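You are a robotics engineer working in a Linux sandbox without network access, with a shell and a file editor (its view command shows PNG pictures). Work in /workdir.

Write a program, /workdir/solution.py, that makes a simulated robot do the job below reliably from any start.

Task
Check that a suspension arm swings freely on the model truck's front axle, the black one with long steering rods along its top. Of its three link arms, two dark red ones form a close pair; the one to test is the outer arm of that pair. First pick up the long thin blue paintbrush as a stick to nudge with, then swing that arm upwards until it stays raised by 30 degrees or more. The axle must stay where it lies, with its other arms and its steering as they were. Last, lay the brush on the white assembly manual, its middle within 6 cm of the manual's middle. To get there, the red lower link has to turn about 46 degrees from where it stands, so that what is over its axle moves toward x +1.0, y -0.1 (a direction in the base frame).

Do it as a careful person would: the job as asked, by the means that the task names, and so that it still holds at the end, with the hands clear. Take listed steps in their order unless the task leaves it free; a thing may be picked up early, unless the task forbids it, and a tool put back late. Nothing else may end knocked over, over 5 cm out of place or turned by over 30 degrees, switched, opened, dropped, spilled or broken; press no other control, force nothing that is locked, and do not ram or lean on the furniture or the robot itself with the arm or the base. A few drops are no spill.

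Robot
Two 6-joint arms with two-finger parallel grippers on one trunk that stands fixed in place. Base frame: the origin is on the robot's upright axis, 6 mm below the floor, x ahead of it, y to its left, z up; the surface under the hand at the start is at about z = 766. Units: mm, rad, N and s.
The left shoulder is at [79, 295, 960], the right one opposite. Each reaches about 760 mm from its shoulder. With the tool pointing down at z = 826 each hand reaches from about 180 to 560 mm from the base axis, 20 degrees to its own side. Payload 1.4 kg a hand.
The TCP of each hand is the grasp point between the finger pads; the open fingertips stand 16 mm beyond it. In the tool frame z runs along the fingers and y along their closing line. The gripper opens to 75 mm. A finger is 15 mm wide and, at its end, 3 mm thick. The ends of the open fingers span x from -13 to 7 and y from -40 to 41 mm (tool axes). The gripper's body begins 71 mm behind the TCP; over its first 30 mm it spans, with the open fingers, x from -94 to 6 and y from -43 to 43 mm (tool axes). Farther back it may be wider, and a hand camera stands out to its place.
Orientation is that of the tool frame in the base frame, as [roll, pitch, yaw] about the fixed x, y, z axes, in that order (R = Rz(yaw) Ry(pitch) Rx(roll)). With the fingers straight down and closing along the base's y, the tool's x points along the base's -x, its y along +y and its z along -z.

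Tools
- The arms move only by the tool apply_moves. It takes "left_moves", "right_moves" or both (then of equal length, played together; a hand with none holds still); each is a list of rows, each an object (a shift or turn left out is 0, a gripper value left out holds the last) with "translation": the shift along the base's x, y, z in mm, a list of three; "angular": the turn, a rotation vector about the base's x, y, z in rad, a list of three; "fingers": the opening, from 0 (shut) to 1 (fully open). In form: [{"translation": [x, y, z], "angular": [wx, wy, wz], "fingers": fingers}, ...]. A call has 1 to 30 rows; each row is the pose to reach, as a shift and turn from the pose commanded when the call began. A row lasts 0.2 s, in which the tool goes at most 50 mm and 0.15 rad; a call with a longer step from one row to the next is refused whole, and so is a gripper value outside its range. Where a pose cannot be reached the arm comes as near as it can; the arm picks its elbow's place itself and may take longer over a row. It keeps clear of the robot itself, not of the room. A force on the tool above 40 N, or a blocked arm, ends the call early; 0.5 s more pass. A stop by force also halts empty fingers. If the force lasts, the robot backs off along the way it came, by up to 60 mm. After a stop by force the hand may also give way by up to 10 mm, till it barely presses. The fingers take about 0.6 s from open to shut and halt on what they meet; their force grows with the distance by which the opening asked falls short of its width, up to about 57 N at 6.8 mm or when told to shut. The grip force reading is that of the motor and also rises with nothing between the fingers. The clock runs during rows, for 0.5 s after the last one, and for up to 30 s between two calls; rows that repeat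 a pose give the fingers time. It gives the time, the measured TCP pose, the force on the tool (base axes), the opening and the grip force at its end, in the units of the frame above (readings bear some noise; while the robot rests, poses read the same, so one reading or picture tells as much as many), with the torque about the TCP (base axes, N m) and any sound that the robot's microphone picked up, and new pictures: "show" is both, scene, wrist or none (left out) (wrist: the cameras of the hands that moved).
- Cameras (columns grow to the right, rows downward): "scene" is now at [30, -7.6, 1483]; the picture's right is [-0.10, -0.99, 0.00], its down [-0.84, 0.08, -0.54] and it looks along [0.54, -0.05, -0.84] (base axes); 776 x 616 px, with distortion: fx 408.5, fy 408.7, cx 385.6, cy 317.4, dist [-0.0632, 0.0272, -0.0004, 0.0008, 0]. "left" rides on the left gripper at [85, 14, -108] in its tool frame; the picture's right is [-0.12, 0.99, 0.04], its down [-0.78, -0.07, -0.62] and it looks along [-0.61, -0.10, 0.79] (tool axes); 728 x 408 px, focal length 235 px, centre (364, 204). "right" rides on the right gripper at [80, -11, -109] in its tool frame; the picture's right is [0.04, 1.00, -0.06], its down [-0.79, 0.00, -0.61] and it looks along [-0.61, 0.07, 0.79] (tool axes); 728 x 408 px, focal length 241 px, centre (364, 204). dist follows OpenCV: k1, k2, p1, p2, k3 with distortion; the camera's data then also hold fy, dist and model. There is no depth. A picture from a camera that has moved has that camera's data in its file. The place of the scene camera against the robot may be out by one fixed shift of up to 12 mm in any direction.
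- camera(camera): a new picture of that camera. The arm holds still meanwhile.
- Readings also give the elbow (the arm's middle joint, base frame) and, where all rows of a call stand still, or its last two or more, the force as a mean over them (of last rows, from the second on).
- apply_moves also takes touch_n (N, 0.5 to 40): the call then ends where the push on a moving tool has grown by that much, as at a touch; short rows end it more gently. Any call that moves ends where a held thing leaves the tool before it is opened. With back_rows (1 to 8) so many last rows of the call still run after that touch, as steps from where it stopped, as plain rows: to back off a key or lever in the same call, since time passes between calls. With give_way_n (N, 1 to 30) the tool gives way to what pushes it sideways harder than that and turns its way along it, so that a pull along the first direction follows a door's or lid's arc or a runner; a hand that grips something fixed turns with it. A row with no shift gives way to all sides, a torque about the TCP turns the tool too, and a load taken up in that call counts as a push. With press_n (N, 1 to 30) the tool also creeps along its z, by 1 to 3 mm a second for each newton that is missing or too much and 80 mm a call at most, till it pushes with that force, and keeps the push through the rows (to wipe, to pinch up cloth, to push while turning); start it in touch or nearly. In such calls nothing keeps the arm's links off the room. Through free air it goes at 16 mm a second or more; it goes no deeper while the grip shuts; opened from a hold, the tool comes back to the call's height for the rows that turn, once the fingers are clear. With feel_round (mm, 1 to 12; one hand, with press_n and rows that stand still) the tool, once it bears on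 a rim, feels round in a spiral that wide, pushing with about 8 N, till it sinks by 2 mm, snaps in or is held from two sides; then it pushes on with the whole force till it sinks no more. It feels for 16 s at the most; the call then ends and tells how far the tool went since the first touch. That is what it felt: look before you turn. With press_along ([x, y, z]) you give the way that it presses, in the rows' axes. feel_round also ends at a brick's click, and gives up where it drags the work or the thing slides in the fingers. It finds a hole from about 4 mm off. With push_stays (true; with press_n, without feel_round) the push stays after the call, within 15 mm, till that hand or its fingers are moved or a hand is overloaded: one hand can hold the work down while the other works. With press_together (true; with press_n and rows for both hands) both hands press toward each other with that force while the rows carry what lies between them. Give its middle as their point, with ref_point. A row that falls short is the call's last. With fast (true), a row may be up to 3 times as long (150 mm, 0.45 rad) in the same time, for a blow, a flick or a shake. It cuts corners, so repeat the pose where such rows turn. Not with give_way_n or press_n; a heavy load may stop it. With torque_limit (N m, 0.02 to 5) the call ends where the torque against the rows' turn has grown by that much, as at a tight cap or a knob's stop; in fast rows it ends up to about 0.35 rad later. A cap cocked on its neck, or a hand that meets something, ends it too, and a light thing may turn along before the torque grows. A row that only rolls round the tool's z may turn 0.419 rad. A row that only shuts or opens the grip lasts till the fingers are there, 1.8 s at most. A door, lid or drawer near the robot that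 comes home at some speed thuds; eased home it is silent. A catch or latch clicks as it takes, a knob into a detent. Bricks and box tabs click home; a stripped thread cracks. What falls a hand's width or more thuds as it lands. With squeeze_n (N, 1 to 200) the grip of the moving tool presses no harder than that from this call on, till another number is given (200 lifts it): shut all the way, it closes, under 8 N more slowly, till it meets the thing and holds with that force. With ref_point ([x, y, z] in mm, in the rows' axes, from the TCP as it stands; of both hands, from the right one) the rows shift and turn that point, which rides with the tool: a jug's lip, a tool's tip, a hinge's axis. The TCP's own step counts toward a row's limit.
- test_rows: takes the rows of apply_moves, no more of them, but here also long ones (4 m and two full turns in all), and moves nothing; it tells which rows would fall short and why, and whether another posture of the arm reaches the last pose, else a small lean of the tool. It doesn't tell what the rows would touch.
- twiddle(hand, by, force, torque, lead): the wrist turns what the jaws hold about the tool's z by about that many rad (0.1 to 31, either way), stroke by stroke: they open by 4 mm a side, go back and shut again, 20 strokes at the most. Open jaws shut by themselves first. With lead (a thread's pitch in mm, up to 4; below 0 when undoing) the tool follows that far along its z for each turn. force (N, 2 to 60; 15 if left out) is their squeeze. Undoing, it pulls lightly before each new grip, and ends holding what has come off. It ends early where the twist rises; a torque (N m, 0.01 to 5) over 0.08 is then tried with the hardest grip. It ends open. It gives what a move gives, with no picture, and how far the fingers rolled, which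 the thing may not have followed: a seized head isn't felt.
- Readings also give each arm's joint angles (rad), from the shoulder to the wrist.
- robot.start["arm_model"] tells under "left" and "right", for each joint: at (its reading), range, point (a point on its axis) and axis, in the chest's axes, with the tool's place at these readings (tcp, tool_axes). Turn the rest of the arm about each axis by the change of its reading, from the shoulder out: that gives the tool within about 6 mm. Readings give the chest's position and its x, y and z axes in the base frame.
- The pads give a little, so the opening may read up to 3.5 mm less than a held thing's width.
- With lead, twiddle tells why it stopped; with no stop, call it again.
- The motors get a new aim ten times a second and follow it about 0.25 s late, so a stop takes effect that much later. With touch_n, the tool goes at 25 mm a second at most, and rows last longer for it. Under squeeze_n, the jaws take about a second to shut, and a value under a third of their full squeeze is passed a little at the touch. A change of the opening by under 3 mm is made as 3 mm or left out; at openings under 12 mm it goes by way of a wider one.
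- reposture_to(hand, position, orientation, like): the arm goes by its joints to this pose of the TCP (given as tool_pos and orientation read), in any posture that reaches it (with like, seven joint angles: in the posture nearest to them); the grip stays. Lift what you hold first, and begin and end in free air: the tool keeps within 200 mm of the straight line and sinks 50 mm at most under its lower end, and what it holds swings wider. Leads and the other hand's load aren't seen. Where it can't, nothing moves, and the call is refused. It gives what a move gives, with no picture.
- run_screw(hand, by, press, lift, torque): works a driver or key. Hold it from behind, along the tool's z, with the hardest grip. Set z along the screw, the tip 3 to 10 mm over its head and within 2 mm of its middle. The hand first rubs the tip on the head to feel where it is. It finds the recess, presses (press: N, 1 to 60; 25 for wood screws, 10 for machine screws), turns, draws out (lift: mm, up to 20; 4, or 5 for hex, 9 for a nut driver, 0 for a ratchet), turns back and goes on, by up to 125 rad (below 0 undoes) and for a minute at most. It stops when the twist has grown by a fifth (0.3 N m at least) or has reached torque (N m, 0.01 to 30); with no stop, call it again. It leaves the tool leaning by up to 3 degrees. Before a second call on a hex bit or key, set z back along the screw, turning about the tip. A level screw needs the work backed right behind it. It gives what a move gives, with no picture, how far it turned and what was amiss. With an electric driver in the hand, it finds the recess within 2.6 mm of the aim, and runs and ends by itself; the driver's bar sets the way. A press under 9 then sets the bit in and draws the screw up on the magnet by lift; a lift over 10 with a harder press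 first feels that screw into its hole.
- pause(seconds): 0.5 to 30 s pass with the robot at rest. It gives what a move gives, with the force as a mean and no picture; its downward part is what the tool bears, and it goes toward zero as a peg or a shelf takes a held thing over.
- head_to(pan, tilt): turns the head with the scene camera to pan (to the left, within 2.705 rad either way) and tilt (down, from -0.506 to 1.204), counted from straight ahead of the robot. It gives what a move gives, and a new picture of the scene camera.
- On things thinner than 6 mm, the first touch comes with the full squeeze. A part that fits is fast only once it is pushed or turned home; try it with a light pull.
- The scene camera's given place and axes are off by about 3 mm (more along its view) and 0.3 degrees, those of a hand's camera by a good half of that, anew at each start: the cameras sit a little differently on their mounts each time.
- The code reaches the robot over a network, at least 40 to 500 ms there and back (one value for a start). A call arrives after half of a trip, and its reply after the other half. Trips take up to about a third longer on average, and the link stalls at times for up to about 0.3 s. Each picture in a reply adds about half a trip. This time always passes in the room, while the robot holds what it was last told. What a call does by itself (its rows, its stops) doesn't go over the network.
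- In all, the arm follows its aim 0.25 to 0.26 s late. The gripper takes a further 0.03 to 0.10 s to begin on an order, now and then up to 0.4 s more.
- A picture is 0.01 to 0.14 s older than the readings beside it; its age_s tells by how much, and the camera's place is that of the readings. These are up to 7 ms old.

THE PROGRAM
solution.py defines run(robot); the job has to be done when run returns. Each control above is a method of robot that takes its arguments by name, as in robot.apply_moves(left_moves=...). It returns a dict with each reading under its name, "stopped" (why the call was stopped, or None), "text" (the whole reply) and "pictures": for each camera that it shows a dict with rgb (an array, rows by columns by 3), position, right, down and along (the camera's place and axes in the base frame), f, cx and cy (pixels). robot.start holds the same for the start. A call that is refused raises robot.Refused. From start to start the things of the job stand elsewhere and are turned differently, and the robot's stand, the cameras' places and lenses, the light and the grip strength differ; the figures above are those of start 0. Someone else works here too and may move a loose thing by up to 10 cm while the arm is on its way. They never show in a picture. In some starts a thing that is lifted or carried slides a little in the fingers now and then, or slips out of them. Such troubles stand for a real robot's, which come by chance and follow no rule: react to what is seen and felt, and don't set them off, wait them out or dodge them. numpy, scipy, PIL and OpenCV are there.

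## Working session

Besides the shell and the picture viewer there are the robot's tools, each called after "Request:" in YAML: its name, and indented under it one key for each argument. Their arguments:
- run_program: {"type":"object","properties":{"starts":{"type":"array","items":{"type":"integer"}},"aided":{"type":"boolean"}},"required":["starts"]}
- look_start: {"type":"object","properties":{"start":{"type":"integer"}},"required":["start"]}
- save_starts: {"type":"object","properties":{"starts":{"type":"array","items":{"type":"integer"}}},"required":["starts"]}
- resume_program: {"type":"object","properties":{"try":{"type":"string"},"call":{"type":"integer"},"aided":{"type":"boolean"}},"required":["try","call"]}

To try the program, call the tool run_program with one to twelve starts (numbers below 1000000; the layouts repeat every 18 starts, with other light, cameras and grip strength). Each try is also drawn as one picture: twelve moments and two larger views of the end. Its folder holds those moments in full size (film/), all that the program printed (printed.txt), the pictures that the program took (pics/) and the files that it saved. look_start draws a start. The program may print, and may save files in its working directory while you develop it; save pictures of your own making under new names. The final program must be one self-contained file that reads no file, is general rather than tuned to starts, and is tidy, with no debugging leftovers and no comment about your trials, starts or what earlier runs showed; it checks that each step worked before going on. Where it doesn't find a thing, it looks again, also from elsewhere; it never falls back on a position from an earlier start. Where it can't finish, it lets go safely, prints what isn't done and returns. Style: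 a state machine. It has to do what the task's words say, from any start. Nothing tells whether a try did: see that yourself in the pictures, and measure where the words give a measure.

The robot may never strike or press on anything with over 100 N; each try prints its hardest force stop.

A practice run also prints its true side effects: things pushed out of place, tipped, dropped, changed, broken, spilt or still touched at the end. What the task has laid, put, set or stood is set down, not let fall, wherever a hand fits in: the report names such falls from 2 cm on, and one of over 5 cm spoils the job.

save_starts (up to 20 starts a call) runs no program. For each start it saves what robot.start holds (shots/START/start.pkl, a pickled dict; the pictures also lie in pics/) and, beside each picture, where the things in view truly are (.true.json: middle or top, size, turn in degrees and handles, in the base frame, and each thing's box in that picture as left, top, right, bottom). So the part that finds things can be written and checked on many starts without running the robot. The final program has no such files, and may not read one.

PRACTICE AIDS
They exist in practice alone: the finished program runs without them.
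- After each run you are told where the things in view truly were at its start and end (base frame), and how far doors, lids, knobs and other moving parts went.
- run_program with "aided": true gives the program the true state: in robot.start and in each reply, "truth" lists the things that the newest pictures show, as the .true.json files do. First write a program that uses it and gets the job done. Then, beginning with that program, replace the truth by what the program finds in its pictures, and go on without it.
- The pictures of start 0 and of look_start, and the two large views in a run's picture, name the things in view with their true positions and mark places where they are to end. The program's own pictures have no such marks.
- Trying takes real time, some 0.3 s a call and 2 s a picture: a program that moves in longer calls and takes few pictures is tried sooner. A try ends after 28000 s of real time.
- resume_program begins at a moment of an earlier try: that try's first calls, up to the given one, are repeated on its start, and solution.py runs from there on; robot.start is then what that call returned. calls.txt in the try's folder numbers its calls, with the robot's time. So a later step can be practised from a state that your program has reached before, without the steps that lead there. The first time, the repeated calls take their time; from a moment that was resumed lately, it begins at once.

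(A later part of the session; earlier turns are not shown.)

Request:
run_program:
  starts: [1045,1046,1047,1048,1049,1050,1051,1052,1053]

```text
start 1045: the program ran to its end; ended at 176 s after 101 calls; force stops 0; side effects: none; picture: runs/050_start1045/film.png
truly, at the start (base frame, mm): grease brush middle [280.0, -164.0, 764.0], turned -98.0 degrees; red lower link middle [474.0, 226.0, 768.0], turned to -0.8 degrees (shut 0.0, open 53.0); assembly manual middle [418.0, -287.0, 762.0], turned 175.0 degrees; front lower link middle [474.0, 164.0, 774.0], turned to -0.6 degrees (shut 0.0, open 45.0); red upper link middle [475.0, 200.0, 777.0], turned to -0.6 degrees (shut 0.0, open 55.0); drag link middle [540.0, 157.0, 809.0], turned to 0.4 degrees (shut 0.0, open -70.0); tie rod middle [545.0, 176.0, 804.0], turned to -0.0 degrees (shut 0.0, open 33.0); left steering knuckle middle [530.0, 92.0, 780.0], turned to 0.0 degrees (shut 0.0, open 32.0); front axle middle [533.0, 178.0, 777.0], turned 85.0 degrees; left front stub shaft middle [528.0, 76.0, 776.0], turned to 0.0 degrees (shut 0.0, open 360.0); servo plug middle [520.0, 62.0, 763.0], turned 94.0 degrees; link bracket middle [472.0, -25.0, 764.0], turned -65.0 degrees; servo lead middle [513.0, 11.0, 764.0]; right steering knuckle middle [546.0, 263.0, 780.0], turned to 0.0 degrees (shut 0.0, open 32.0); manual page middle [418.0, -287.0, 765.0], its own corners [[538.0, -159.0, 766.0], [324.0, -139.0, 765.0], [298.0, -416.0, 765.0], [512.0, -436.0, 766.0]], 100% lying open; loop strap length middle [571.0, -28.0, 811.0], turned to -0.0 degrees (shut 0.0, open 75.0)
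truly, at the end (base frame, mm): grease brush middle [416.0, -291.0, 770.0], turned -95.0 degrees; red lower link middle [490.0, 224.0, 804.0], turned to 45.1 degrees (shut 0.0, open 53.0); assembly manual middle [418.0, -287.0, 762.0], turned 175.0 degrees; steering wheel middle [356.0, -708.0, 906.0], turned to -0.0 degrees (shut 0.0, open 35.0); receiver switch middle [364.0, -648.0, 785.0], turned to -24.0 degrees (shut -24.0, open 24.0); receiver box middle [382.0, -625.0, 785.0], turned -83.0 degrees; servo horn middle [502.0, -535.0, 802.0], turned to 25.0 degrees (shut 0.0, open 90.0); radio switch middle [406.0, -730.0, 945.0], turned to -24.0 degrees (shut -24.0, open 24.0); bind button middle [396.0, -651.0, 778.0], slid to -0.0 (shut 0.0, open 2.0); spare servo middle [493.0, -536.0, 779.0], turned -34.0 degrees; manual page middle [418.0, -287.0, 765.0], its own corners [[538.0, -159.0, 766.0], [324.0, -139.0, 765.0], [298.0, -416.0, 765.0], [512.0, -436.0, 766.0]], 100% lying open; upper case spine middle [510.0, 518.0, 767.0], turned to 0.2 degrees (shut 0.0, open 100.0); radio transmitter middle [390.0, -746.0, 867.0], turned -170.0 degrees; bit handle middle [523.0, 490.0, 775.0], turned 107.0 degrees; tool case middle [528.0, 458.0, 768.0], turned -73.0 degrees; tool case lid middle [528.0, 455.0, 764.0], turned to 0.2 degrees (shut 0.0, open 100.0)
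truly, parts that move: red lower link turns from 0 (shut) to 53 (open) degrees: -0.8 at the start, -0.8 to 45.1 on the way, 45.1 at the end; front lower link turns from 0 (shut) to 45 (open) degrees: -0.6 at the start, -1 to -0.6 on the way, -1 at the end; red upper link turns from 0 (shut) to 55 (open) degrees: -0.6 at the start, -1 to -0.6 on the way, -1 at the end; drag link turns from 0 (shut) to -70 (open) degrees: 0.4 at the start, 0.4 to 0.7 on the way, 0.7 at the end; tie rod turns from 0 (shut) to 33 (open) degrees: -0 at the start, -0.1 to -0 on the way, -0.1 at the end; left steering knuckle turns from 0 (shut) to 32 (open) degrees: 0 at the start, 0 to 0.1 on the way, 0.1 at the end; left front stub shaft turns from 0 (shut) to 360 (open) degrees: 0 at the start, 0 to 0 on the way, 0 at the end; right steering knuckle turns from 0 (shut) to 32 (open) degrees: 0 at the start, 0 to 0.1 on the way, 0.1 at the end
Done: the arm stays raised by 46 degrees, and the brush lies 6 mm from the manual's middle.

start 1046: the program ran to its end; ended at 147 s after 76 calls; force stops 0; side effects: none; picture: runs/050_start1046/film.png
truly, at the start (base frame, mm): grease brush middle [254.0, 111.0, 762.0], turned -111.0 degrees; red lower link middle [424.0, 327.0, 765.0], turned to -0.8 degrees (shut 0.0, open 53.0); assembly manual middle [464.0, -162.0, 760.0], turned 1.0 degrees; red upper link middle [431.0, 302.0, 775.0], turned to -0.6 degrees (shut 0.0, open 55.0); front lower link middle [436.0, 266.0, 772.0], turned to -0.6 degrees (shut 0.0, open 45.0); link bracket middle [453.0, 56.0, 762.0], turned -60.0 degrees; drag link middle [502.0, 272.0, 806.0], turned to 0.4 degrees (shut 0.0, open -70.0); tie rod middle [504.0, 291.0, 801.0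], turned to -0.0 degrees (shut 0.0, open 33.0); front axle middle [491.0, 292.0, 775.0], turned 96.0 degrees; servo lead middle [472.0, 133.0, 762.0]; servo plug middle [467.0, 190.0, 761.0], turned -8.0 degrees; loop strap length middle [530.0, 79.0, 814.0], turned to -0.0 degrees (shut 0.0, open 75.0); loop strap length middle [527.0, 84.0, 808.0], turned to -0.0 degrees (shut 0.0, open 75.0); loop strap length middle [525.0, 87.0, 800.0], turned to -0.1 degrees (shut 0.0, open 75.0); right steering knuckle middle [488.0, 378.0, 778.0], turned to 0.0 degrees (shut 0.0, open 32.0); loop strap length middle [523.0, 87.0, 789.0], turned to -0.1 degrees (shut 0.0, open 75.0)
truly, at the end (base frame, mm): grease brush middle [461.0, -181.0, 767.0], turned -91.0 degrees; red lower link middle [439.0, 328.0, 800.0], turned to 42.9 degrees (shut 0.0, open 53.0); assembly manual middle [464.0, -162.0, 760.0], turned 1.0 degrees; bit handle middle [413.0, 491.0, 773.0], turned 104.0 degrees; upper case spine middle [401.0, 520.0, 764.0], turned to 0.2 degrees (shut 0.0, open 100.0); tool case middle [416.0, 458.0, 766.0], turned -76.0 degrees; tool case lid middle [416.0, 455.0, 762.0], turned to 0.2 degrees (shut 0.0, open 100.0); hex bit middle [440.0, 470.0, 769.0], turned 104.0 degrees; hex bit middle [442.0, 459.0, 769.0], turned 104.0 degrees; hex bit middle [445.0, 449.0, 769.0], turned 104.0 degrees; hex bit middle [446.0, 438.0, 769.0], turned 104.0 degrees; hex bit middle [449.0, 428.0, 769.0], turned 104.0 degrees; hex bit middle [453.0, 417.0, 769.0], turned 104.0 degrees; right front stub shaft middle [485.0, 394.0, 774.0], turned to 0.0 degrees (shut 0.0, open 360.0); red upper link middle [431.0, 302.0, 774.0], turned to -0.9 degrees (shut 0.0, open 55.0);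 right steering knuckle middle [488.0, 378.0, 778.0], turned to 0.1 degrees (shut 0.0, open 32.0)
truly, parts that move: red lower link turns from 0 (shut) to 53 (open) degrees: -0.8 at the start, -0.8 to 42.9 on the way, 42.9 at the end; red upper link turns from 0 (shut) to 55 (open) degrees: -0.6 at the start, -0.9 to -0.6 on the way, -0.9 at the end; front lower link turns from 0 (shut) to 45 (open) degrees: -0.6 at the start, -0.9 to -0.6 on the way, -0.9 at the end; drag link turns from 0 (shut) to -70 (open) degrees: 0.4 at the start, 0.4 to 0.6 on the way, 0.6 at the end; tie rod turns from 0 (shut) to 33 (open) degrees: -0 at the start, -0.1 to -0 on the way, -0.1 at the end; loop strap length turns from 0 (shut) to 75 (open) degrees: -0 at the start, -0 to -0 on the way, -0 at the end; loop strap length turns from 0 (shut) to 75 (open) degrees: -0 at the start, -0 to -0 on the way, -0 at the end; loop strap length turns from 0 (shut) to 75 (open) degrees: -0.1 at the start, -0.1 to -0.1 on the way, -0.1 at the end
Done: the arm stays raised by 43 degrees, and the brush lies 21 mm from the manual's middle.

start 1047: the program ran to its end; ended at 170 s after 94 calls; force stops 0; side effects: none; picture: runs/050_start1047/film.png
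truly, at the start (base frame, mm): grease brush middle [226.0, 38.0, 767.0], turned 84.0 degrees; red lower link middle [461.0, 348.0, 770.0], turned to -0.8 degrees (shut 0.0, open 53.0); assembly manual middle [537.0, -153.0, 765.0], turned -172.0 degrees; link bracket middle [447.0, 56.0, 767.0], turned -49.0 degrees; servo lead middle [455.0, 144.0, 766.0]; loop strap length middle [514.0, 92.0, 818.0], turned to -0.0 degrees (shut 0.0, open 75.0); loop strap length middle [511.0, 97.0, 813.0], turned to -0.0 degrees (shut 0.0, open 75.0); loop strap length middle [508.0, 99.0, 804.0], turned to -0.1 degrees (shut 0.0, open 75.0); red upper link middle [465.0, 323.0, 779.0], turned to -0.6 degrees (shut 0.0, open 55.0); loop strap length middle [507.0, 100.0, 794.0], turned to -0.1 degrees (shut 0.0, open 75.0); front lower link middle [467.0, 287.0, 777.0], turned to -0.6 degrees (shut 0.0, open 45.0); loop strap length middle [507.0, 99.0, 782.0], turned to -0.0 degrees (shut 0.0, open 75.0); servo plug middle [451.0, 201.0, 766.0], turned -3.0 degrees; battery tray middle [517.0, 112.0, 785.0], turned -110.0 degrees; hook strap length middle [553.0, 81.0, 808.0], turned to -0.0 degrees (shut 0.0, open 75.0); hook strap length middle [560.0, 80.0, 825.0], turned to -0.0 degrees (shut 0.0, open 75.0)
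truly, at the end (base frame, mm): grease brush middle [535.0, -164.0, 772.0], turned -81.0 degrees; red lower link middle [477.0, 348.0, 807.0], turned to 45.7 degrees (shut 0.0, open 53.0); assembly manual middle [537.0, -153.0, 765.0], turned -172.0 degrees; steering wheel middle [488.0, -615.0, 909.0], turned to -0.0 degrees (shut 0.0, open 35.0); radio switch middle [522.0, -571.0, 948.0], turned to -24.0 degrees (shut -24.0, open 24.0); bind button middle [492.0, -462.0, 780.0], slid to -0.0 (shut 0.0, open 2.0); receiver box middle [488.0, -433.0, 788.0], turned -105.0 degrees; red upper link middle [465.0, 323.0, 779.0], turned to -0.9 degrees (shut 0.0, open 55.0); radio transmitter middle [533.0, -591.0, 869.0], turned -94.0 degrees; right front stub shaft middle [527.0, 409.0, 779.0], turned to 0.0 degrees (shut 0.0, open 360.0); right steering knuckle middle [529.0, 393.0, 783.0], turned to 0.1 degrees (shut 0.0, open 32.0); front lower link middle [467.0, 286.0, 776.0], turned to -0.9 degrees (shut 0.0, open 45.0); tool case middle [554.0, 502.0, 772.0], turned -79.0 degrees; tool case lid middle [553.0, 499.0, 767.0], turned to 0.2 degrees (shut 0.0, open 100.0); bit handle middle [552.0, 539.0, 780.0], turned 101.0 degrees; upper case spine middle [541.0, 572.0, 770.0], turned to 0.2 degrees (shut 0.0, open 100.0)
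truly, parts that move: red lower link turns from 0 (shut) to 53 (open) degrees: -0.8 at the start, -0.8 to 45.7 on the way, 45.7 at the end; loop strap length turns from 0 (shut) to 75 (open) degrees: -0 at the start, -0 to -0 on the way, -0 at the end; loop strap length turns from 0 (shut) to 75 (open) degrees: -0 at the start, -0 to -0 on the way, -0 at the end; loop strap length turns from 0 (shut) to 75 (open) degrees: -0.1 at the start, -0.1 to -0.1 on the way, -0.1 at the end; red upper link turns from 0 (shut) to 55 (open) degrees: -0.6 at the start, -0.9 to -0.6 on the way, -0.9 at the end; loop strap length turns from 0 (shut) to 75 (open) degrees: -0.1 at the start, -0.1 to -0.1 on the way, -0.1 at the end; front lower link turns from 0 (shut) to 45 (open) degrees: -0.6 at the start, -0.9 to -0.6 on the way, -0.9 at the end; loop strap length turns from 0 (shut) to 75 (open) degrees: -0 at the start, -0 to -0 on the way, -0 at the end
Done: the arm stays raised by 46 degrees, and the brush lies 16 mm from the manual's middle.

start 1048: the program ran to its end; ended at 194 s after 95 calls; force stops 0; side effects: none; picture: runs/050_start1048/film.png
truly, at the start (base frame, mm): grease brush middle [369.0, 27.0, 763.0], turned 116.0 degrees; red lower link middle [494.0, 192.0, 766.0], turned to -0.8 degrees (shut 0.0, open 53.0); assembly manual middle [472.0, -293.0, 761.0], turned 95.0 degrees; link bracket middle [472.0, -57.0, 763.0], turned -12.0 degrees; loop strap length middle [546.0, -72.0, 815.0], turned to -0.0 degrees (shut 0.0, open 75.0); loop strap length middle [545.0, -67.0, 809.0], turned to -0.0 degrees (shut 0.0, open 75.0); loop strap length middle [543.0, -64.0, 801.0], turned to -0.1 degrees (shut 0.0, open 75.0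); red upper link middle [495.0, 167.0, 776.0], turned to -0.6 degrees (shut 0.0, open 55.0); front lower link middle [493.0, 130.0, 773.0], turned to -0.6 degrees (shut 0.0, open 45.0); servo lead middle [499.0, -8.0, 763.0]; loop strap length middle [541.0, -63.0, 790.0], turned to -0.1 degrees (shut 0.0, open 75.0); loop strap length middle [541.0, -64.0, 778.0], turned to -0.0 degrees (shut 0.0, open 75.0); hook strap middle [594.0, -98.0, 836.0], turned to -0.0 degrees (shut 0.0, open 75.0); hook strap length middle [588.0, -96.0, 821.0], turned to -0.0 degrees (shut 0.0, open 75.0); hook strap length middle [581.0, -93.0, 804.0], turned to -0.0 degrees (shut 0.0, open 75.0); servo plug middle [499.0, 54.0, 762.0], turned 126.0 degrees
truly, at the end (base frame, mm): grease brush middle [467.0, -285.0, 769.0], turned -176.0 degrees; red lower link middle [511.0, 190.0, 803.0], turned to 45.2 degrees (shut 0.0, open 53.0); assembly manual middle [472.0, -293.0, 761.0], turned 95.0 degrees; radio switch middle [416.0, -755.0, 944.0], turned to -24.0 degrees (shut -24.0, open 24.0); upper case spine middle [517.0, 405.0, 766.0], turned to 0.2 degrees (shut 0.0, open 100.0); steering wheel middle [366.0, -779.0, 905.0], turned to -0.0 degrees (shut 0.0, open 35.0); manual page middle [472.0, -293.0, 764.0], its own corners [[620.0, -387.0, 765.0], [600.0, -173.0, 764.0], [323.0, -199.0, 764.0], [343.0, -413.0, 765.0]], 100% lying open; bit handle middle [542.0, 380.0, 776.0], turned 128.0 degrees; servo horn middle [579.0, -542.0, 801.0], turned to 25.0 degrees (shut 0.0, open 90.0); receiver box middle [490.0, -666.0, 784.0], turned -125.0 degrees; radio transmitter middle [417.0, -778.0, 866.0], turned -121.0 degrees; spare servo middle [569.0, -541.0, 777.0], turned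 -42.0 degrees; bind button middle [484.0, -695.0, 776.0], slid to -0.0 (shut 0.0, open 2.0); tool case middle [560.0, 349.0, 768.0], turned -52.0 degrees; throttle trigger middle [404.0, -799.0, 860.0], turned to -0.0 degrees (shut 0.0, open 22.0); tool case lid middle [561.0, 346.0, 764.0], turned to 0.2 degrees (shut 0.0, open 100.0)
truly, parts that move: red lower link turns from 0 (shut) to 53 (open) degrees: -0.8 at the start, -0.8 to 45.2 on the way, 45.2 at the end; loop strap length turns from 0 (shut) to 75 (open) degrees: -0 at the start, -0 to -0 on the way, -0 at the end; loop strap length turns from 0 (shut) to 75 (open) degrees: -0 at the start, -0 to -0 on the way, -0 at the end; loop strap length turns from 0 (shut) to 75 (open) degrees: -0.1 at the start, -0.1 to -0.1 on the way, -0.1 at the end; red upper link turns from 0 (shut) to 55 (open) degrees: -0.6 at the start, -1 to -0.6 on the way, -1 at the end; front lower link turns from 0 (shut) to 45 (open) degrees: -0.6 at the start, -1 to -0.6 on the way, -1 at the end; loop strap length turns from 0 (shut) to 75 (open) degrees: -0.1 at the start, -0.1 to -0.1 on the way, -0.1 at the end; loop strap length turns from 0 (shut) to 75 (open) degrees: -0 at the start, -0 to -0 on the way, -0 at the end
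Done: the arm stays raised by 47 degrees, and the brush lies 2 mm from the manual's middle.

start 1049: the program ran to its end; ended at 142 s after 80 calls; force stops 0; side effects: none; picture: runs/050_start1049/film.png
truly, at the start (base frame, mm): grease brush middle [259.0, -84.0, 760.0], turned -127.0 degrees; red lower link middle [505.0, 258.0, 763.0], turned to -0.8 degrees (shut 0.0, open 53.0); assembly manual middle [534.0, -255.0, 758.0], turned 85.0 degrees; red upper link middle [506.0, 232.0, 773.0], turned to -0.6 degrees (shut 0.0, open 55.0); front lower link middle [503.0, 196.0, 770.0], turned to -0.6 degrees (shut 0.0, open 45.0); drag link middle [569.0, 187.0, 804.0], turned to 0.4 degrees (shut 0.0, open -70.0); tie rod middle [575.0, 205.0, 799.0], turned to -0.0 degrees (shut 0.0, open 33.0); front axle middle [563.0, 208.0, 773.0], turned 83.0 degrees; left steering knuckle middle [558.0, 122.0, 776.0], turned to 0.0 degrees (shut 0.0, open 32.0); right steering knuckle middle [578.0, 293.0, 776.0], turned to 0.0 degrees (shut 0.0, open 32.0); right front stub shaft middle [580.0, 310.0, 772.0], turned to 0.0 degrees (shut 0.0, open 360.0); servo lead middle [534.0, 57.0, 760.0]; link bracket middle [467.0, -27.0, 760.0], turned -35.0 degrees; loop strap length middle [535.0, -15.0, 807.0], turned to -0.0 degrees (shut 0.0, open 75.0); loop strap length middle [535.0, -12.0, 798.0], turned to -0.1 degrees (shut 0.0, open 75.0); loop strap length middle [533.0, -21.0, 812.0], turned to -0.0 degrees (shut 0.0, open 75.0)
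truly, at the end (base frame, mm): grease brush middle [544.0, -254.0, 766.0], turned 177.0 degrees; red lower link middle [521.0, 256.0, 799.0], turned to 44.3 degrees (shut 0.0, open 53.0); assembly manual middle [534.0, -255.0, 758.0], turned 85.0 degrees; radio switch middle [344.0, -675.0, 941.0], turned to -24.0 degrees (shut -24.0, open 24.0); steering wheel middle [316.0, -723.0, 902.0], turned to -0.0 degrees (shut 0.0, open 35.0); radio transmitter middle [357.0, -693.0, 863.0], turned -87.0 degrees; receiver box middle [441.0, -535.0, 781.0], turned -110.0 degrees; upper case spine middle [568.0, 559.0, 763.0], turned to 0.1 degrees (shut 0.0, open 100.0); bit handle middle [583.0, 530.0, 772.0], turned 108.0 degrees; tool case middle [589.0, 496.0, 765.0], turned -72.0 degrees; servo horn middle [610.0, -487.0, 798.0], turned to 25.0 degrees (shut 0.0, open 90.0); tool case lid middle [589.0, 493.0, 760.0], turned to 0.2 degrees (shut 0.0, open 100.0); spare servo middle [602.0, -483.0, 774.0], turned -65.0 degrees; pack lead middle [553.0, -626.0, 759.0]; teal pack's plug middle [573.0, -587.0, 759.0], turned -174.0 degrees; red upper link middle [506.0, 232.0, 773.0], turned to -0.8 degrees (shut 0.0, open 55.0)
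truly, parts that move: red lower link turns from 0 (shut) to 53 (open) degrees: -0.8 at the start, -0.8 to 44.4 on the way, 44.3 at the end; red upper link turns from 0 (shut) to 55 (open) degrees: -0.6 at the start, -0.8 to -0.6 on the way, -0.8 at the end; front lower link turns from 0 (shut) to 45 (open) degrees: -0.6 at the start, -0.8 to -0.6 on the way, -0.8 at the end; drag link turns from 0 (shut) to -70 (open) degrees: 0.4 at the start, 0.4 to 0.6 on the way, 0.6 at the end; tie rod turns from 0 (shut) to 33 (open) degrees: -0 at the start, -0.1 to -0 on the way, -0.1 at the end; left steering knuckle turns from 0 (shut) to 32 (open) degrees: 0 at the start, 0 to 0.1 on the way, 0.1 at the end; right steering knuckle turns from 0 (shut) to 32 (open) degrees: 0 at the start, 0 to 0.1 on the way, 0.1 at the end; right front stub shaft turns from 0 (shut) to 360 (open) degrees: 0 at the start, 0 to 0 on the way, 0 at the end
Done: the arm stays raised by 42 degrees, and the brush lies 18 mm from the manual's middle.

start 1050: the program ran to its end; ended at 260 s after 118 calls; force stops 0; side effects: none; picture: runs/050_start1050/film.png
truly, at the start (base frame, mm): grease brush middle [351.0, 73.0, 760.0], turned 26.0 degrees; red lower link middle [446.0, 369.0, 764.0], turned to -0.8 degrees (shut 0.0, open 53.0); assembly manual middle [582.0, -114.0, 758.0], turned -175.0 degrees; red upper link middle [453.0, 345.0, 773.0], turned to -0.6 degrees (shut 0.0, open 55.0); front lower link middle [459.0, 309.0, 770.0], turned to -0.6 degrees (shut 0.0, open 45.0); steering wheel middle [489.0, -591.0, 903.0], turned to -0.0 degrees (shut 0.0, open 35.0); receiver box middle [555.0, -470.0, 782.0], turned -44.0 degrees; drag link middle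 [525.0, 316.0, 805.0], turned to 0.4 degrees (shut 0.0, open -70.0); tie rod middle [526.0, 335.0, 800.0], turned to -0.0 degrees (shut 0.0, open 33.0); front axle middle [514.0, 335.0, 774.0], turned 97.0 degrees; right steering knuckle middle [509.0, 421.0, 777.0], turned to 0.0 degrees (shut 0.0, open 32.0); radio transmitter middle [536.0, -610.0, 863.0], turned -144.0 degrees; left steering knuckle middle [529.0, 250.0, 777.0], turned to 0.0 degrees (shut 0.0, open 32.0); servo horn middle [649.0, -295.0, 798.0], turned to 25.0 degrees (shut 0.0, open 90.0); servo lead middle [497.0, 176.0, 760.0]; spare servo middle [640.0, -292.0, 775.0], turned -59.0 degrees
truly, at the end (base frame, mm): grease brush middle [627.0, -204.0, 766.0], turned -57.0 degrees; red lower link middle [463.0, 371.0, 800.0], turned to 45.3 degrees (shut 0.0, open 53.0); assembly manual middle [582.0, -114.0, 758.0], turned -175.0 degrees; steering wheel middle [489.0, -591.0, 903.0], turned to -0.0 degrees (shut 0.0, open 35.0); red upper link middle [453.0, 345.0, 773.0], turned to -1.0 degrees (shut 0.0, open 55.0); right front stub shaft middle [507.0, 437.0, 773.0], turned to 0.0 degrees (shut 0.0, open 360.0); right steering knuckle middle [509.0, 421.0, 777.0], turned to 0.1 degrees (shut 0.0, open 32.0); throttle trigger middle [516.0, -625.0, 858.0], turned to -0.0 degrees (shut 0.0, open 22.0); front lower link middle [459.0, 308.0, 770.0], turned to -1.0 degrees (shut 0.0, open 45.0); radio transmitter middle [536.0, -610.0, 863.0], turned -144.0 degrees; tool case middle [497.0, 602.0, 765.0], turned -94.0 degrees; tool case lid middle [496.0, 600.0, 761.0], turned to 0.2 degrees (shut 0.0, open 100.0); hex bit middle [521.0, 549.0, 769.0], turned 86.0 degrees; hex bit middle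 [521.0, 560.0, 769.0], turned 86.0 degrees; tie rod middle [526.0, 335.0, 800.0], turned to -0.1 degrees (shut 0.0, open 33.0); hex bit middle [520.0, 572.0, 769.0], turned 86.0 degrees
truly, parts that move: red lower link turns from 0 (shut) to 53 (open) degrees: -0.8 at the start, -0.8 to 45.3 on the way, 45.3 at the end; red upper link turns from 0 (shut) to 55 (open) degrees: -0.6 at the start, -1 to -0.6 on the way, -1 at the end; front lower link turns from 0 (shut) to 45 (open) degrees: -0.6 at the start, -1 to -0.6 on the way, -1 at the end; steering wheel turns from 0 (shut) to 35 (open) degrees: -0 at the start, -0 to -0 on the way, -0 at the end; drag link turns from 0 (shut) to -70 (open) degrees: 0.4 at the start, 0.4 to 0.7 on the way, 0.7 at the end; tie rod turns from 0 (shut) to 33 (open) degrees: -0 at the start, -0.1 to -0 on the way, -0.1 at the end; right steering knuckle turns from 0 (shut) to 32 (open) degrees: 0 at the start, 0 to 0.1 on the way, 0.1 at the end; left steering knuckle turns from 0 (shut) to 32 (open) degrees: 0 at the start, 0 to 0.1 on the way, 0.1 at the end
choose_grasp: neither hand reaches the brush
Done: the arm stays raised by 44 degrees, and the brush lies 15 mm from the manual's middle.

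start 1051: the program ran to its end; ended at 183 s after 106 calls; force stops 0; side effects: none; picture: runs/050_start1051/film.png
truly, at the start (base frame, mm): grease brush middle [183.0, 44.0, 757.0], turned 113.0 degrees; red lower link middle [493.0, 282.0, 760.0], turned to -0.8 degrees (shut 0.0, open 53.0); assembly manual middle [537.0, -230.0, 755.0], turned 86.0 degrees; red upper link middle [495.0, 257.0, 769.0], turned to -0.6 degrees (shut 0.0, open 55.0); front lower link middle [493.0, 220.0, 767.0], turned to -0.7 degrees (shut 0.0, open 45.0); hex bit middle [472.0, 383.0, 765.0], turned 23.0 degrees; hex bit middle [483.0, 388.0, 765.0], turned 23.0 degrees; drag link middle [559.0, 214.0, 801.0], turned to 0.4 degrees (shut 0.0, open -70.0); tie rod middle [564.0, 232.0, 796.0], turned to -0.0 degrees (shut 0.0, open 33.0); hex bit middle [493.0, 394.0, 765.0], turned 23.0 degrees; front axle middle [553.0, 235.0, 770.0], turned 85.0 degrees; servo lead middle [525.0, 130.0, 757.0]; hex bit middle [505.0, 397.0, 765.0], turned 23.0 degrees; left steering knuckle middle [550.0, 149.0, 773.0], turned to 0.0 degrees (shut 0.0, open 32.0); hex bit middle [515.0, 402.0, 765.0], turned 23.0 degrees; right steering knuckle middle [565.0, 320.0, 773.0], turned to 0.0 degrees (shut 0.0, open 32.0)
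truly, at the end (base frame, mm): grease brush middle [554.0, -235.0, 761.0], turned 133.0 degrees; red lower link middle [509.0, 281.0, 796.0], turned to 44.8 degrees (shut 0.0, open 53.0); assembly manual middle [537.0, -230.0, 755.0], turned 86.0 degrees; steering wheel middle [402.0, -675.0, 899.0], turned to -0.0 degrees (shut 0.0, open 35.0); bind button middle [462.0, -556.0, 770.0], slid to -0.0 (shut 0.0, open 2.0); receiver box middle [473.0, -529.0, 778.0], turned -134.0 degrees; hex bit middle [472.0, 383.0, 765.0], turned 23.0 degrees; hex bit middle [483.0, 388.0, 765.0], turned 23.0 degrees; hex bit middle [493.0, 394.0, 765.0], turned 23.0 degrees; servo horn middle [520.0, -411.0, 795.0], turned to 25.0 degrees (shut 0.0, open 90.0); radio transmitter middle [444.0, -703.0, 859.0], turned -156.0 degrees; tool case middle [509.0, 429.0, 762.0], turned -157.0 degrees; tool case lid middle [506.0, 428.0, 757.0], turned to 0.2 degrees (shut 0.0, open 100.0); hex bit middle [505.0, 397.0, 765.0], turned 23.0 degrees; spare servo middle [511.0, -410.0, 771.0], turned -47.0 degrees; hex bit middle [515.0, 402.0, 765.0], turned 23.0 degrees
truly, parts that move: red lower link turns from 0 (shut) to 53 (open) degrees: -0.8 at the start, -0.8 to 44.8 on the way, 44.8 at the end; red upper link turns from 0 (shut) to 55 (open) degrees: -0.6 at the start, -0.9 to -0.6 on the way, -0.9 at the end; front lower link turns from 0 (shut) to 45 (open) degrees: -0.7 at the start, -0.9 to -0.7 on the way, -0.9 at the end; drag link turns from 0 (shut) to -70 (open) degrees: 0.4 at the start, 0.4 to 0.6 on the way, 0.6 at the end; tie rod turns from 0 (shut) to 33 (open) degrees: -0 at the start, -0.1 to -0 on the way, -0.1 at the end; left steering knuckle turns from 0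 (shut) to 32 (open) degrees: 0 at the start, 0 to 0.1 on the way, 0.1 at the end; right steering knuckle turns from 0 (shut) to 32 (open) degrees: 0 at the start, 0 to 0.1 on the way, 0.1 at the end; tool case lid turns from 0 (shut) to 100 (open) degrees: 0.2 at the start, 0.2 to 0.2 on the way, 0.2 at the end
Done: the arm stays raised by 45 degrees, and the brush lies 25 mm from the manual's middle.

start 1052: the program ran to its end; ended at 187 s after 96 calls; force stops 0; side effects: none; picture: runs/050_start1052/film.png
truly, at the start (base frame, mm): grease brush middle [284.0, 146.0, 759.0], turned -91.0 degrees; red lower link middle [480.0, 299.0, 762.0], turned to -0.8 degrees (shut 0.0, open 53.0); assembly manual middle [488.0, -201.0, 757.0], turned -107.0 degrees; red upper link middle [483.0, 273.0, 772.0], turned to -0.6 degrees (shut 0.0, open 55.0); servo lead middle [534.0, 59.0, 759.0]; front lower link middle [483.0, 237.0, 769.0], turned to -0.6 degrees (shut 0.0, open 45.0); link bracket middle [537.0, -40.0, 759.0], turned -51.0 degrees; hex bit middle [470.0, 419.0, 767.0], turned 59.0 degrees; loop strap length middle [586.0, 12.0, 805.0], turned to -0.0 degrees (shut 0.0, open 75.0); manual page middle [488.0, -201.0, 760.0], its own corners [[386.0, -58.0, 760.0], [324.0, -263.0, 760.0], [590.0, -344.0, 760.0], [652.0, -138.0, 760.0]], 100% lying open; loop strap length middle [583.0, 14.0, 796.0], turned to -0.1 degrees (shut 0.0, open 75.0); hex bit middle [475.0, 429.0, 767.0], turned 59.0 degrees; loop strap length middle [590.0, 7.0, 810.0], turned to -0.0 degrees (shut 0.0, open 75.0); loop strap length middle [582.0, 14.0, 786.0], turned to -0.1 degrees (shut 0.0, open 75.0); drag link middle [550.0, 234.0, 803.0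], turned to 0.4 degrees (shut 0.0, open -70.0); loop strap length middle [582.0, 13.0, 774.0], turned to -0.0 degrees (shut 0.0, open 75.0)
truly, at the end (base frame, mm): grease brush middle [504.0, -194.0, 764.0], turned 165.0 degrees; red lower link middle [495.0, 296.0, 799.0], turned to 45.5 degrees (shut 0.0, open 53.0); assembly manual middle [488.0, -201.0, 757.0], turned -107.0 degrees; steering wheel middle [419.0, -679.0, 901.0], turned to -0.0 degrees (shut 0.0, open 35.0); tool case middle [473.0, 477.0, 763.0], turned -121.0 degrees; tool case lid middle [471.0, 475.0, 759.0], turned to 0.2 degrees (shut 0.0, open 100.0); hex bit middle [470.0, 419.0, 767.0], turned 59.0 degrees; hex bit middle [475.0, 429.0, 767.0], turned 59.0 degrees; hex bit middle [480.0, 440.0, 767.0], turned 59.0 degrees; hex bit middle [488.0, 448.0, 767.0], turned 59.0 degrees; hex bit middle [493.0, 459.0, 767.0], turned 59.0 degrees; bit handle middle [495.0, 503.0, 770.0], turned 59.0 degrees; radio transmitter middle [469.0, -674.0, 862.0], turned -117.0 degrees; hex bit middle [500.0, 468.0, 767.0], turned 59.0 degrees; receiver box middle [507.0, -482.0, 780.0], turned -88.0 degrees; red upper link middle [482.0, 271.0, 771.0], turned to -1.0 degrees (shut 0.0, open 55.0)
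truly, parts that move: red lower link turns from 0 (shut) to 53 (open) degrees: -0.8 at the start, -0.8 to 45.5 on the way, 45.5 at the end; red upper link turns from 0 (shut) to 55 (open) degrees: -0.6 at the start, -1 to -0.6 on the way, -1 at the end; front lower link turns from 0 (shut) to 45 (open) degrees: -0.6 at the start, -1 to -0.6 on the way, -1 at the end; loop strap length turns from 0 (shut) to 75 (open) degrees: -0 at the start, -0 to -0 on the way, -0 at the end; loop strap length turns from 0 (shut) to 75 (open) degrees: -0.1 at the start, -0.1 to -0.1 on the way, -0.1 at the end; loop strap length turns from 0 (shut) to 75 (open) degrees: -0 at the start, -0 to -0 on the way, -0 at the end; loop strap length turns from 0 (shut) to 75 (open) degrees: -0.1 at the start, -0.1 to -0.1 on the way, -0.1 at the end; drag link turns from 0 (shut) to -70 (open) degrees: 0.4 at the start, 0.4 to 0.7 on the way, 0.7 at the end
raise_link: the left arm was stopped: stopped in row 9 (left hand): the held thing left the tool; the commanded pose is now the measured one
Done: the arm stays raised by 45 degrees, and the brush lies 20 mm from the manual's middle.

start 1053: the program ran to its end; ended at 140 s after 75 calls; force stops 0; side effects: none; picture: runs/050_start1053/film.png
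truly, at the start (base frame, mm): grease brush middle [351.0, -34.0, 773.0], turned -99.0 degrees; red lower link middle [492.0, 256.0, 776.0], turned to -0.8 degrees (shut 0.0, open 53.0); assembly manual middle [547.0, -231.0, 771.0], turned -4.0 degrees; red upper link middle [496.0, 231.0, 786.0], turned to -0.6 degrees (shut 0.0, open 55.0); front lower link middle [497.0, 194.0, 783.0], turned to -0.7 degrees (shut 0.0, open 45.0); drag link middle [563.0, 193.0, 817.0], turned to 0.4 degrees (shut 0.0, open -70.0); link bracket middle [513.0, -8.0, 773.0], turned -102.0 degrees; tie rod middle [567.0, 212.0, 812.0], turned to -0.0 degrees (shut 0.0, open 33.0); front axle middle [555.0, 213.0, 786.0], turned 90.0 degrees; left steering knuckle middle [560.0, 127.0, 789.0], turned to 0.0 degrees (shut 0.0, open 32.0); right steering knuckle middle [561.0, 299.0, 789.0], turned to 0.0 degrees (shut 0.0, open 32.0); left front stub shaft middle [559.0, 111.0, 785.0], turned to 0.0 degrees (shut 0.0, open 360.0); loop strap length middle [587.0, 7.0, 825.0], turned to -0.0 degrees (shut 0.0, open 75.0); manual page middle [547.0, -231.0, 774.0], its own corners [[430.0, -361.0, 775.0], [644.0, -377.0, 774.0], [665.0, -100.0, 774.0], [451.0, -84.0, 775.0]], 100% lying open; loop strap length middle [588.0, 15.0, 825.0], turned to -0.0 degrees (shut 0.0, open 75.0); servo lead middle [550.0, 81.0, 773.0]
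truly, at the end (base frame, mm): grease brush middle [549.0, -224.0, 778.0], turned -92.0 degrees; red lower link middle [506.0, 256.0, 811.0], turned to 42.1 degrees (shut 0.0, open 53.0); assembly manual middle [548.0, -231.0, 771.0], turned -4.0 degrees; steering wheel middle [405.0, -707.0, 915.0], turned to -0.0 degrees (shut 0.0, open 35.0); radio transmitter middle [454.0, -723.0, 876.0], turned -140.0 degrees; tool case middle [553.0, 448.0, 778.0], turned -90.0 degrees; tool case lid middle [552.0, 445.0, 773.0], turned to 0.2 degrees (shut 0.0, open 100.0); bit handle middle [558.0, 481.0, 784.0], turned 90.0 degrees; upper case spine middle [553.0, 513.0, 776.0], turned to 0.2 degrees (shut 0.0, open 100.0); hex bit middle [580.0, 454.0, 781.0], turned 90.0 degrees; hex bit middle [579.0, 442.0, 781.0], turned 90.0 degrees; hex bit middle [578.0, 419.0, 781.0], turned 90.0 degrees; hex bit middle [580.0, 431.0, 781.0], turned 90.0 degrees; hex bit middle [579.0, 408.0, 781.0], turned 90.0 degrees; red upper link middle [496.0, 230.0, 786.0], turned to -0.8 degrees (shut 0.0, open 55.0); right front stub shaft middle [560.0, 316.0, 785.0], turned to 0.0 degrees (shut 0.0, open 360.0)
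truly, parts that move: red lower link turns from 0 (shut) to 53 (open) degrees: -0.8 at the start, -0.8 to 42.1 on the way, 42.1 at the end; red upper link turns from 0 (shut) to 55 (open) degrees: -0.6 at the start, -0.8 to -0.6 on the way, -0.8 at the end; front lower link turns from 0 (shut) to 45 (open) degrees: -0.7 at the start, -0.9 to -0.7 on the way, -0.9 at the end; drag link turns from 0 (shut) to -70 (open) degrees: 0.4 at the start, 0.4 to 0.6 on the way, 0.6 at the end; tie rod turns from 0 (shut) to 33 (open) degrees: -0 at the start, -0.1 to -0 on the way, -0.1 at the end; left steering knuckle turns from 0 (shut) to 32 (open) degrees: 0 at the start, 0 to 0.1 on the way, 0.1 at the end; right steering knuckle turns from 0 (shut) to 32 (open) degrees: 0 at the start, 0 to 0.1 on the way, 0.1 at the end; left front stub shaft turns from 0 (shut) to 360 (open) degrees: 0 at the start, 0 to 0 on the way, 0 at the end
Done: the arm stays raised by 42 degrees, and the brush lies 7 mm from the manual's middle.
```

```bash
cd /workdir; ls runs/050_start1050 runs/050_start1050/pics; cat runs/050_start1050/printed.txt; cat runs/050_start1050/calls.txt | cut -c1-200; cat src/d_manual.py
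```

```text
runs/050_start1050:
calls.txt
film
film.png
pics
printed.txt
solution.py

runs/050_start1050/pics:
000_left.json
000_left.png
000_right.json
000_right.png
000_scene.json
000_scene.png
004_scene.json
004_scene.png
008_left.json
008_left.png
010_left.json
010_left.png
014_left.json
014_left.png
028_scene.json
028_scene.png
032_left.json
032_left.png
034_left.json
034_left.png
036_left.json
036_left.png
041_left.json
041_left.png
046_left.json
046_left.png
049_left.json
049_left.png
052_left.json
052_left.png
055_left.json
055_left.png
057_left.json
057_left.png
059_left.json
059_left.png
062_left.json
062_left.png
065_left.json
065_left.png
068_left.json
068_left.png
070_left.json
070_left.png
072_left.json
072_left.png
075_left.json
075_left.png
081_left.json
081_left.png
093_scene.json
093_scene.png
094_scene.json
094_scene.png
095_scene.json
095_scene.png
096_scene.json
096_scene.png
099_right.json
099_right.png
105_right.json
105_right.png
107_right.json
107_right.png
109_right.json
109_right.png
122_scene.json
122_scene.png
123_scene.json
123_scene.png
124_scene.json
124_scene.png
127_right.json
127_right.png
130_scene.json
130_scene.png
131_scene.json
131_scene.png
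132_scene.json
132_scene.png
133_scene.json
133_scene.png
136_right.json
136_right.png
142_left.json
142_left.png
choose_grasp: neither hand reaches the brush
Done: the arm stays raised by 44 degrees, and the brush lies 15 mm from the manual's middle.
1 2.5 s apply_moves
2 5.1 s apply_moves
3 6.5 s head_to
4 9.6 s apply_moves
5 14.0 s apply_moves
6 14.3 s camera
7 16.1 s apply_moves
8 16.4 s camera
9 18.9 s apply_moves
10 20.3 s apply_moves
11 20.6 s camera
12 21.9 s apply_moves
13 23.9 s apply_moves
14 25.7 s apply_moves
15 30.5 s apply_moves
16 32.9 s apply_moves
17 34.3 s apply_moves
18 35.5 s apply_moves
19 37.3 s apply_moves
20 39.2 s apply_moves
21 43.8 s apply_moves
22 45.1 s head_to
23 47.5 s apply_moves
24 52.2 s apply_moves
25 52.5 s camera
26 54.2 s apply_moves
27 54.5 s camera
28 56.7 s apply_moves
29 57.1 s camera
30 58.4 s apply_moves
31 60.5 s apply_moves
32 62.2 s apply_moves
33 62.6 s camera
34 69.5 s apply_moves
35 72.9 s apply_moves
36 74.2 s apply_moves
37 74.5 s camera
38 77.7 s apply_moves
39 78.0 s camera
40 80.2 s apply_moves
41 81.8 s apply_moves
42 82.1 s camera
43 85.7 s apply_moves
44 86.0 s camera
45 87.6 s apply_moves
46 87.8 s camera
47 89.6 s apply_moves
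48 89.9 s camera
49 91.6 s apply_moves
50 91.9 s camera
51 93.7 s apply_moves
52 95.6 s apply_moves
53 95.8 s camera
54 97.8 s apply_moves
55 98.1 s camera
56 100.0 s apply_moves
57 100.4 s camera
58 102.3 s apply_moves
59 102.6 s camera
60 104.6 s apply_moves
61 104.9 s camera
62 106.7 s apply_moves
63 108.5 s apply_moves
64 110.2 s apply_moves
65 112.1 s apply_moves
66 112.3 s camera
67 120.3 s apply_moves
68 123.7 s apply_moves
69 126.1 s apply_moves
70 127.5 s apply_moves
71 128.7 s apply_moves
72 130.5 s apply_moves
73 132.3 s apply_moves
74 137.9 s apply_moves
75 139.3 s head_to
76 142.3 s head_to
77 145.4 s head_to
78 148.4 s head_to
79 151.5 s apply_moves
80 154.7 s apply_moves
81 155.0 s camera
82 158.4 s apply_moves
83 163.1 s apply_moves
84 168.7 s apply_moves
85 169.0 s camera
86 170.9 s apply_moves
87 171.2 s camera
88 173.7 s apply_moves
89 173.9 s camera
90 175.3 s apply_moves
91 177.1 s apply_moves
92 179.0 s apply_moves
93 185.6 s apply_moves
94 188.0 s apply_moves
95 189.2 s apply_moves
96 191.0 s apply_moves
97 192.8 s apply_moves
98 199.5 s apply_moves
99 201.0 s head_to
100 203.9 s head_to
101 207.0 s head_to
102 211.5 s apply_moves
103 216.2 s apply_moves
104 216.5 s camera
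105 225.2 s apply_moves
106 226.7 s head_to
107 229.8 s head_to
108 232.8 s head_to
109 235.6 s head_to
110 238.9 s apply_moves
111 242.1 s apply_moves
112 242.3 s camera
113 245.7 s apply_moves
114 248.7 s apply_moves
115 253.1 s apply_moves
116 254.3 s apply_moves
117 254.6 s camera
118 260.1 s apply_moves

# --------------------------------------------------------------------------- seeing the manual

MANUAL_SIZE = np.array([279.0, 216.0])


@dataclass
class Manual:
    """The middle of the manual and the direction (degrees) of its long sides."""
    middle: np.ndarray
    direction: float


def find_manual(camera, z, x_range, y_range):
    """The white rectangle of the manual's size with print on it, or None if no place clearly fits best."""
    grey = cv2.GaussianBlur(camera.rgb.mean(axis=2), (0, 0), 0.6)
    paper = cv2.morphologyEx(grey, cv2.MORPH_CLOSE, np.ones((5, 5), np.uint8))
    zone = level_grid(x_range, y_range, z, 10.0)
    dark = (paper < 0.55 * np.percentile(camera.sample(zone, paper), 85)).astype(np.float32)
    ink = np.clip((1 - grey / (paper + 1) - 0.03) / 0.04, 0, 1) * (1 - cv2.dilate(dark, np.ones((7, 7), np.uint8)))
    layers = cv2.GaussianBlur(np.dstack([np.log(grey + 20), 2 * ink - 6 * dark]), (0, 0), 0.6)

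    step, centre = 3.0, zone.mean(axis=(0, 1))
    radius = flat_distance(centre, zone[0, 0]) + MANUAL_SIZE[0] / 2
    steps = np.arange(-radius, radius, step)
    size = np.round(MANUAL_SIZE / step).astype(int)
    fits = []
    for direction in range(0, 180, 2):
        points = grid(centre, heading(direction), steps, heading(direction + 90), steps)
        light, page = np.moveaxis(camera.sample(points, layers), -1, 0)
        in_view = camera.sees(points)
        score = ndimage.uniform_filter(page * in_view, size - 4)
        for axis in (0, 1):
            rise = np.clip(np.gradient(light, axis=axis) / 0.02, -1, 1) * in_view
            rise = ndimage.uniform_filter1d(rise, size[1 - axis] - 4, axis=1 - axis)
            for side in (1, -1):
                edge = ndimage.maximum_filter1d(side * rise, 5, axis=axis)
                score += np.roll(edge, side * (size[axis] // 2), axis=axis) / 4
        inside = np.all(np.abs(points - centre) <= zone[-1, -1] - centre + step, axis=-1)
        fits.append((score[inside], points[inside], np.full(inside.sum(), direction)))
    scores, middles, directions = map(np.concatenate, zip(*fits))
    best = scores.argmax()
    rival = scores[np.linalg.norm(middles - middles[best], axis=1) > 40].max()
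    if scores[best] < 0.45 or scores[best] - rival < 0.085:
        return None
    return Manual(middles[best], directions[best])
```

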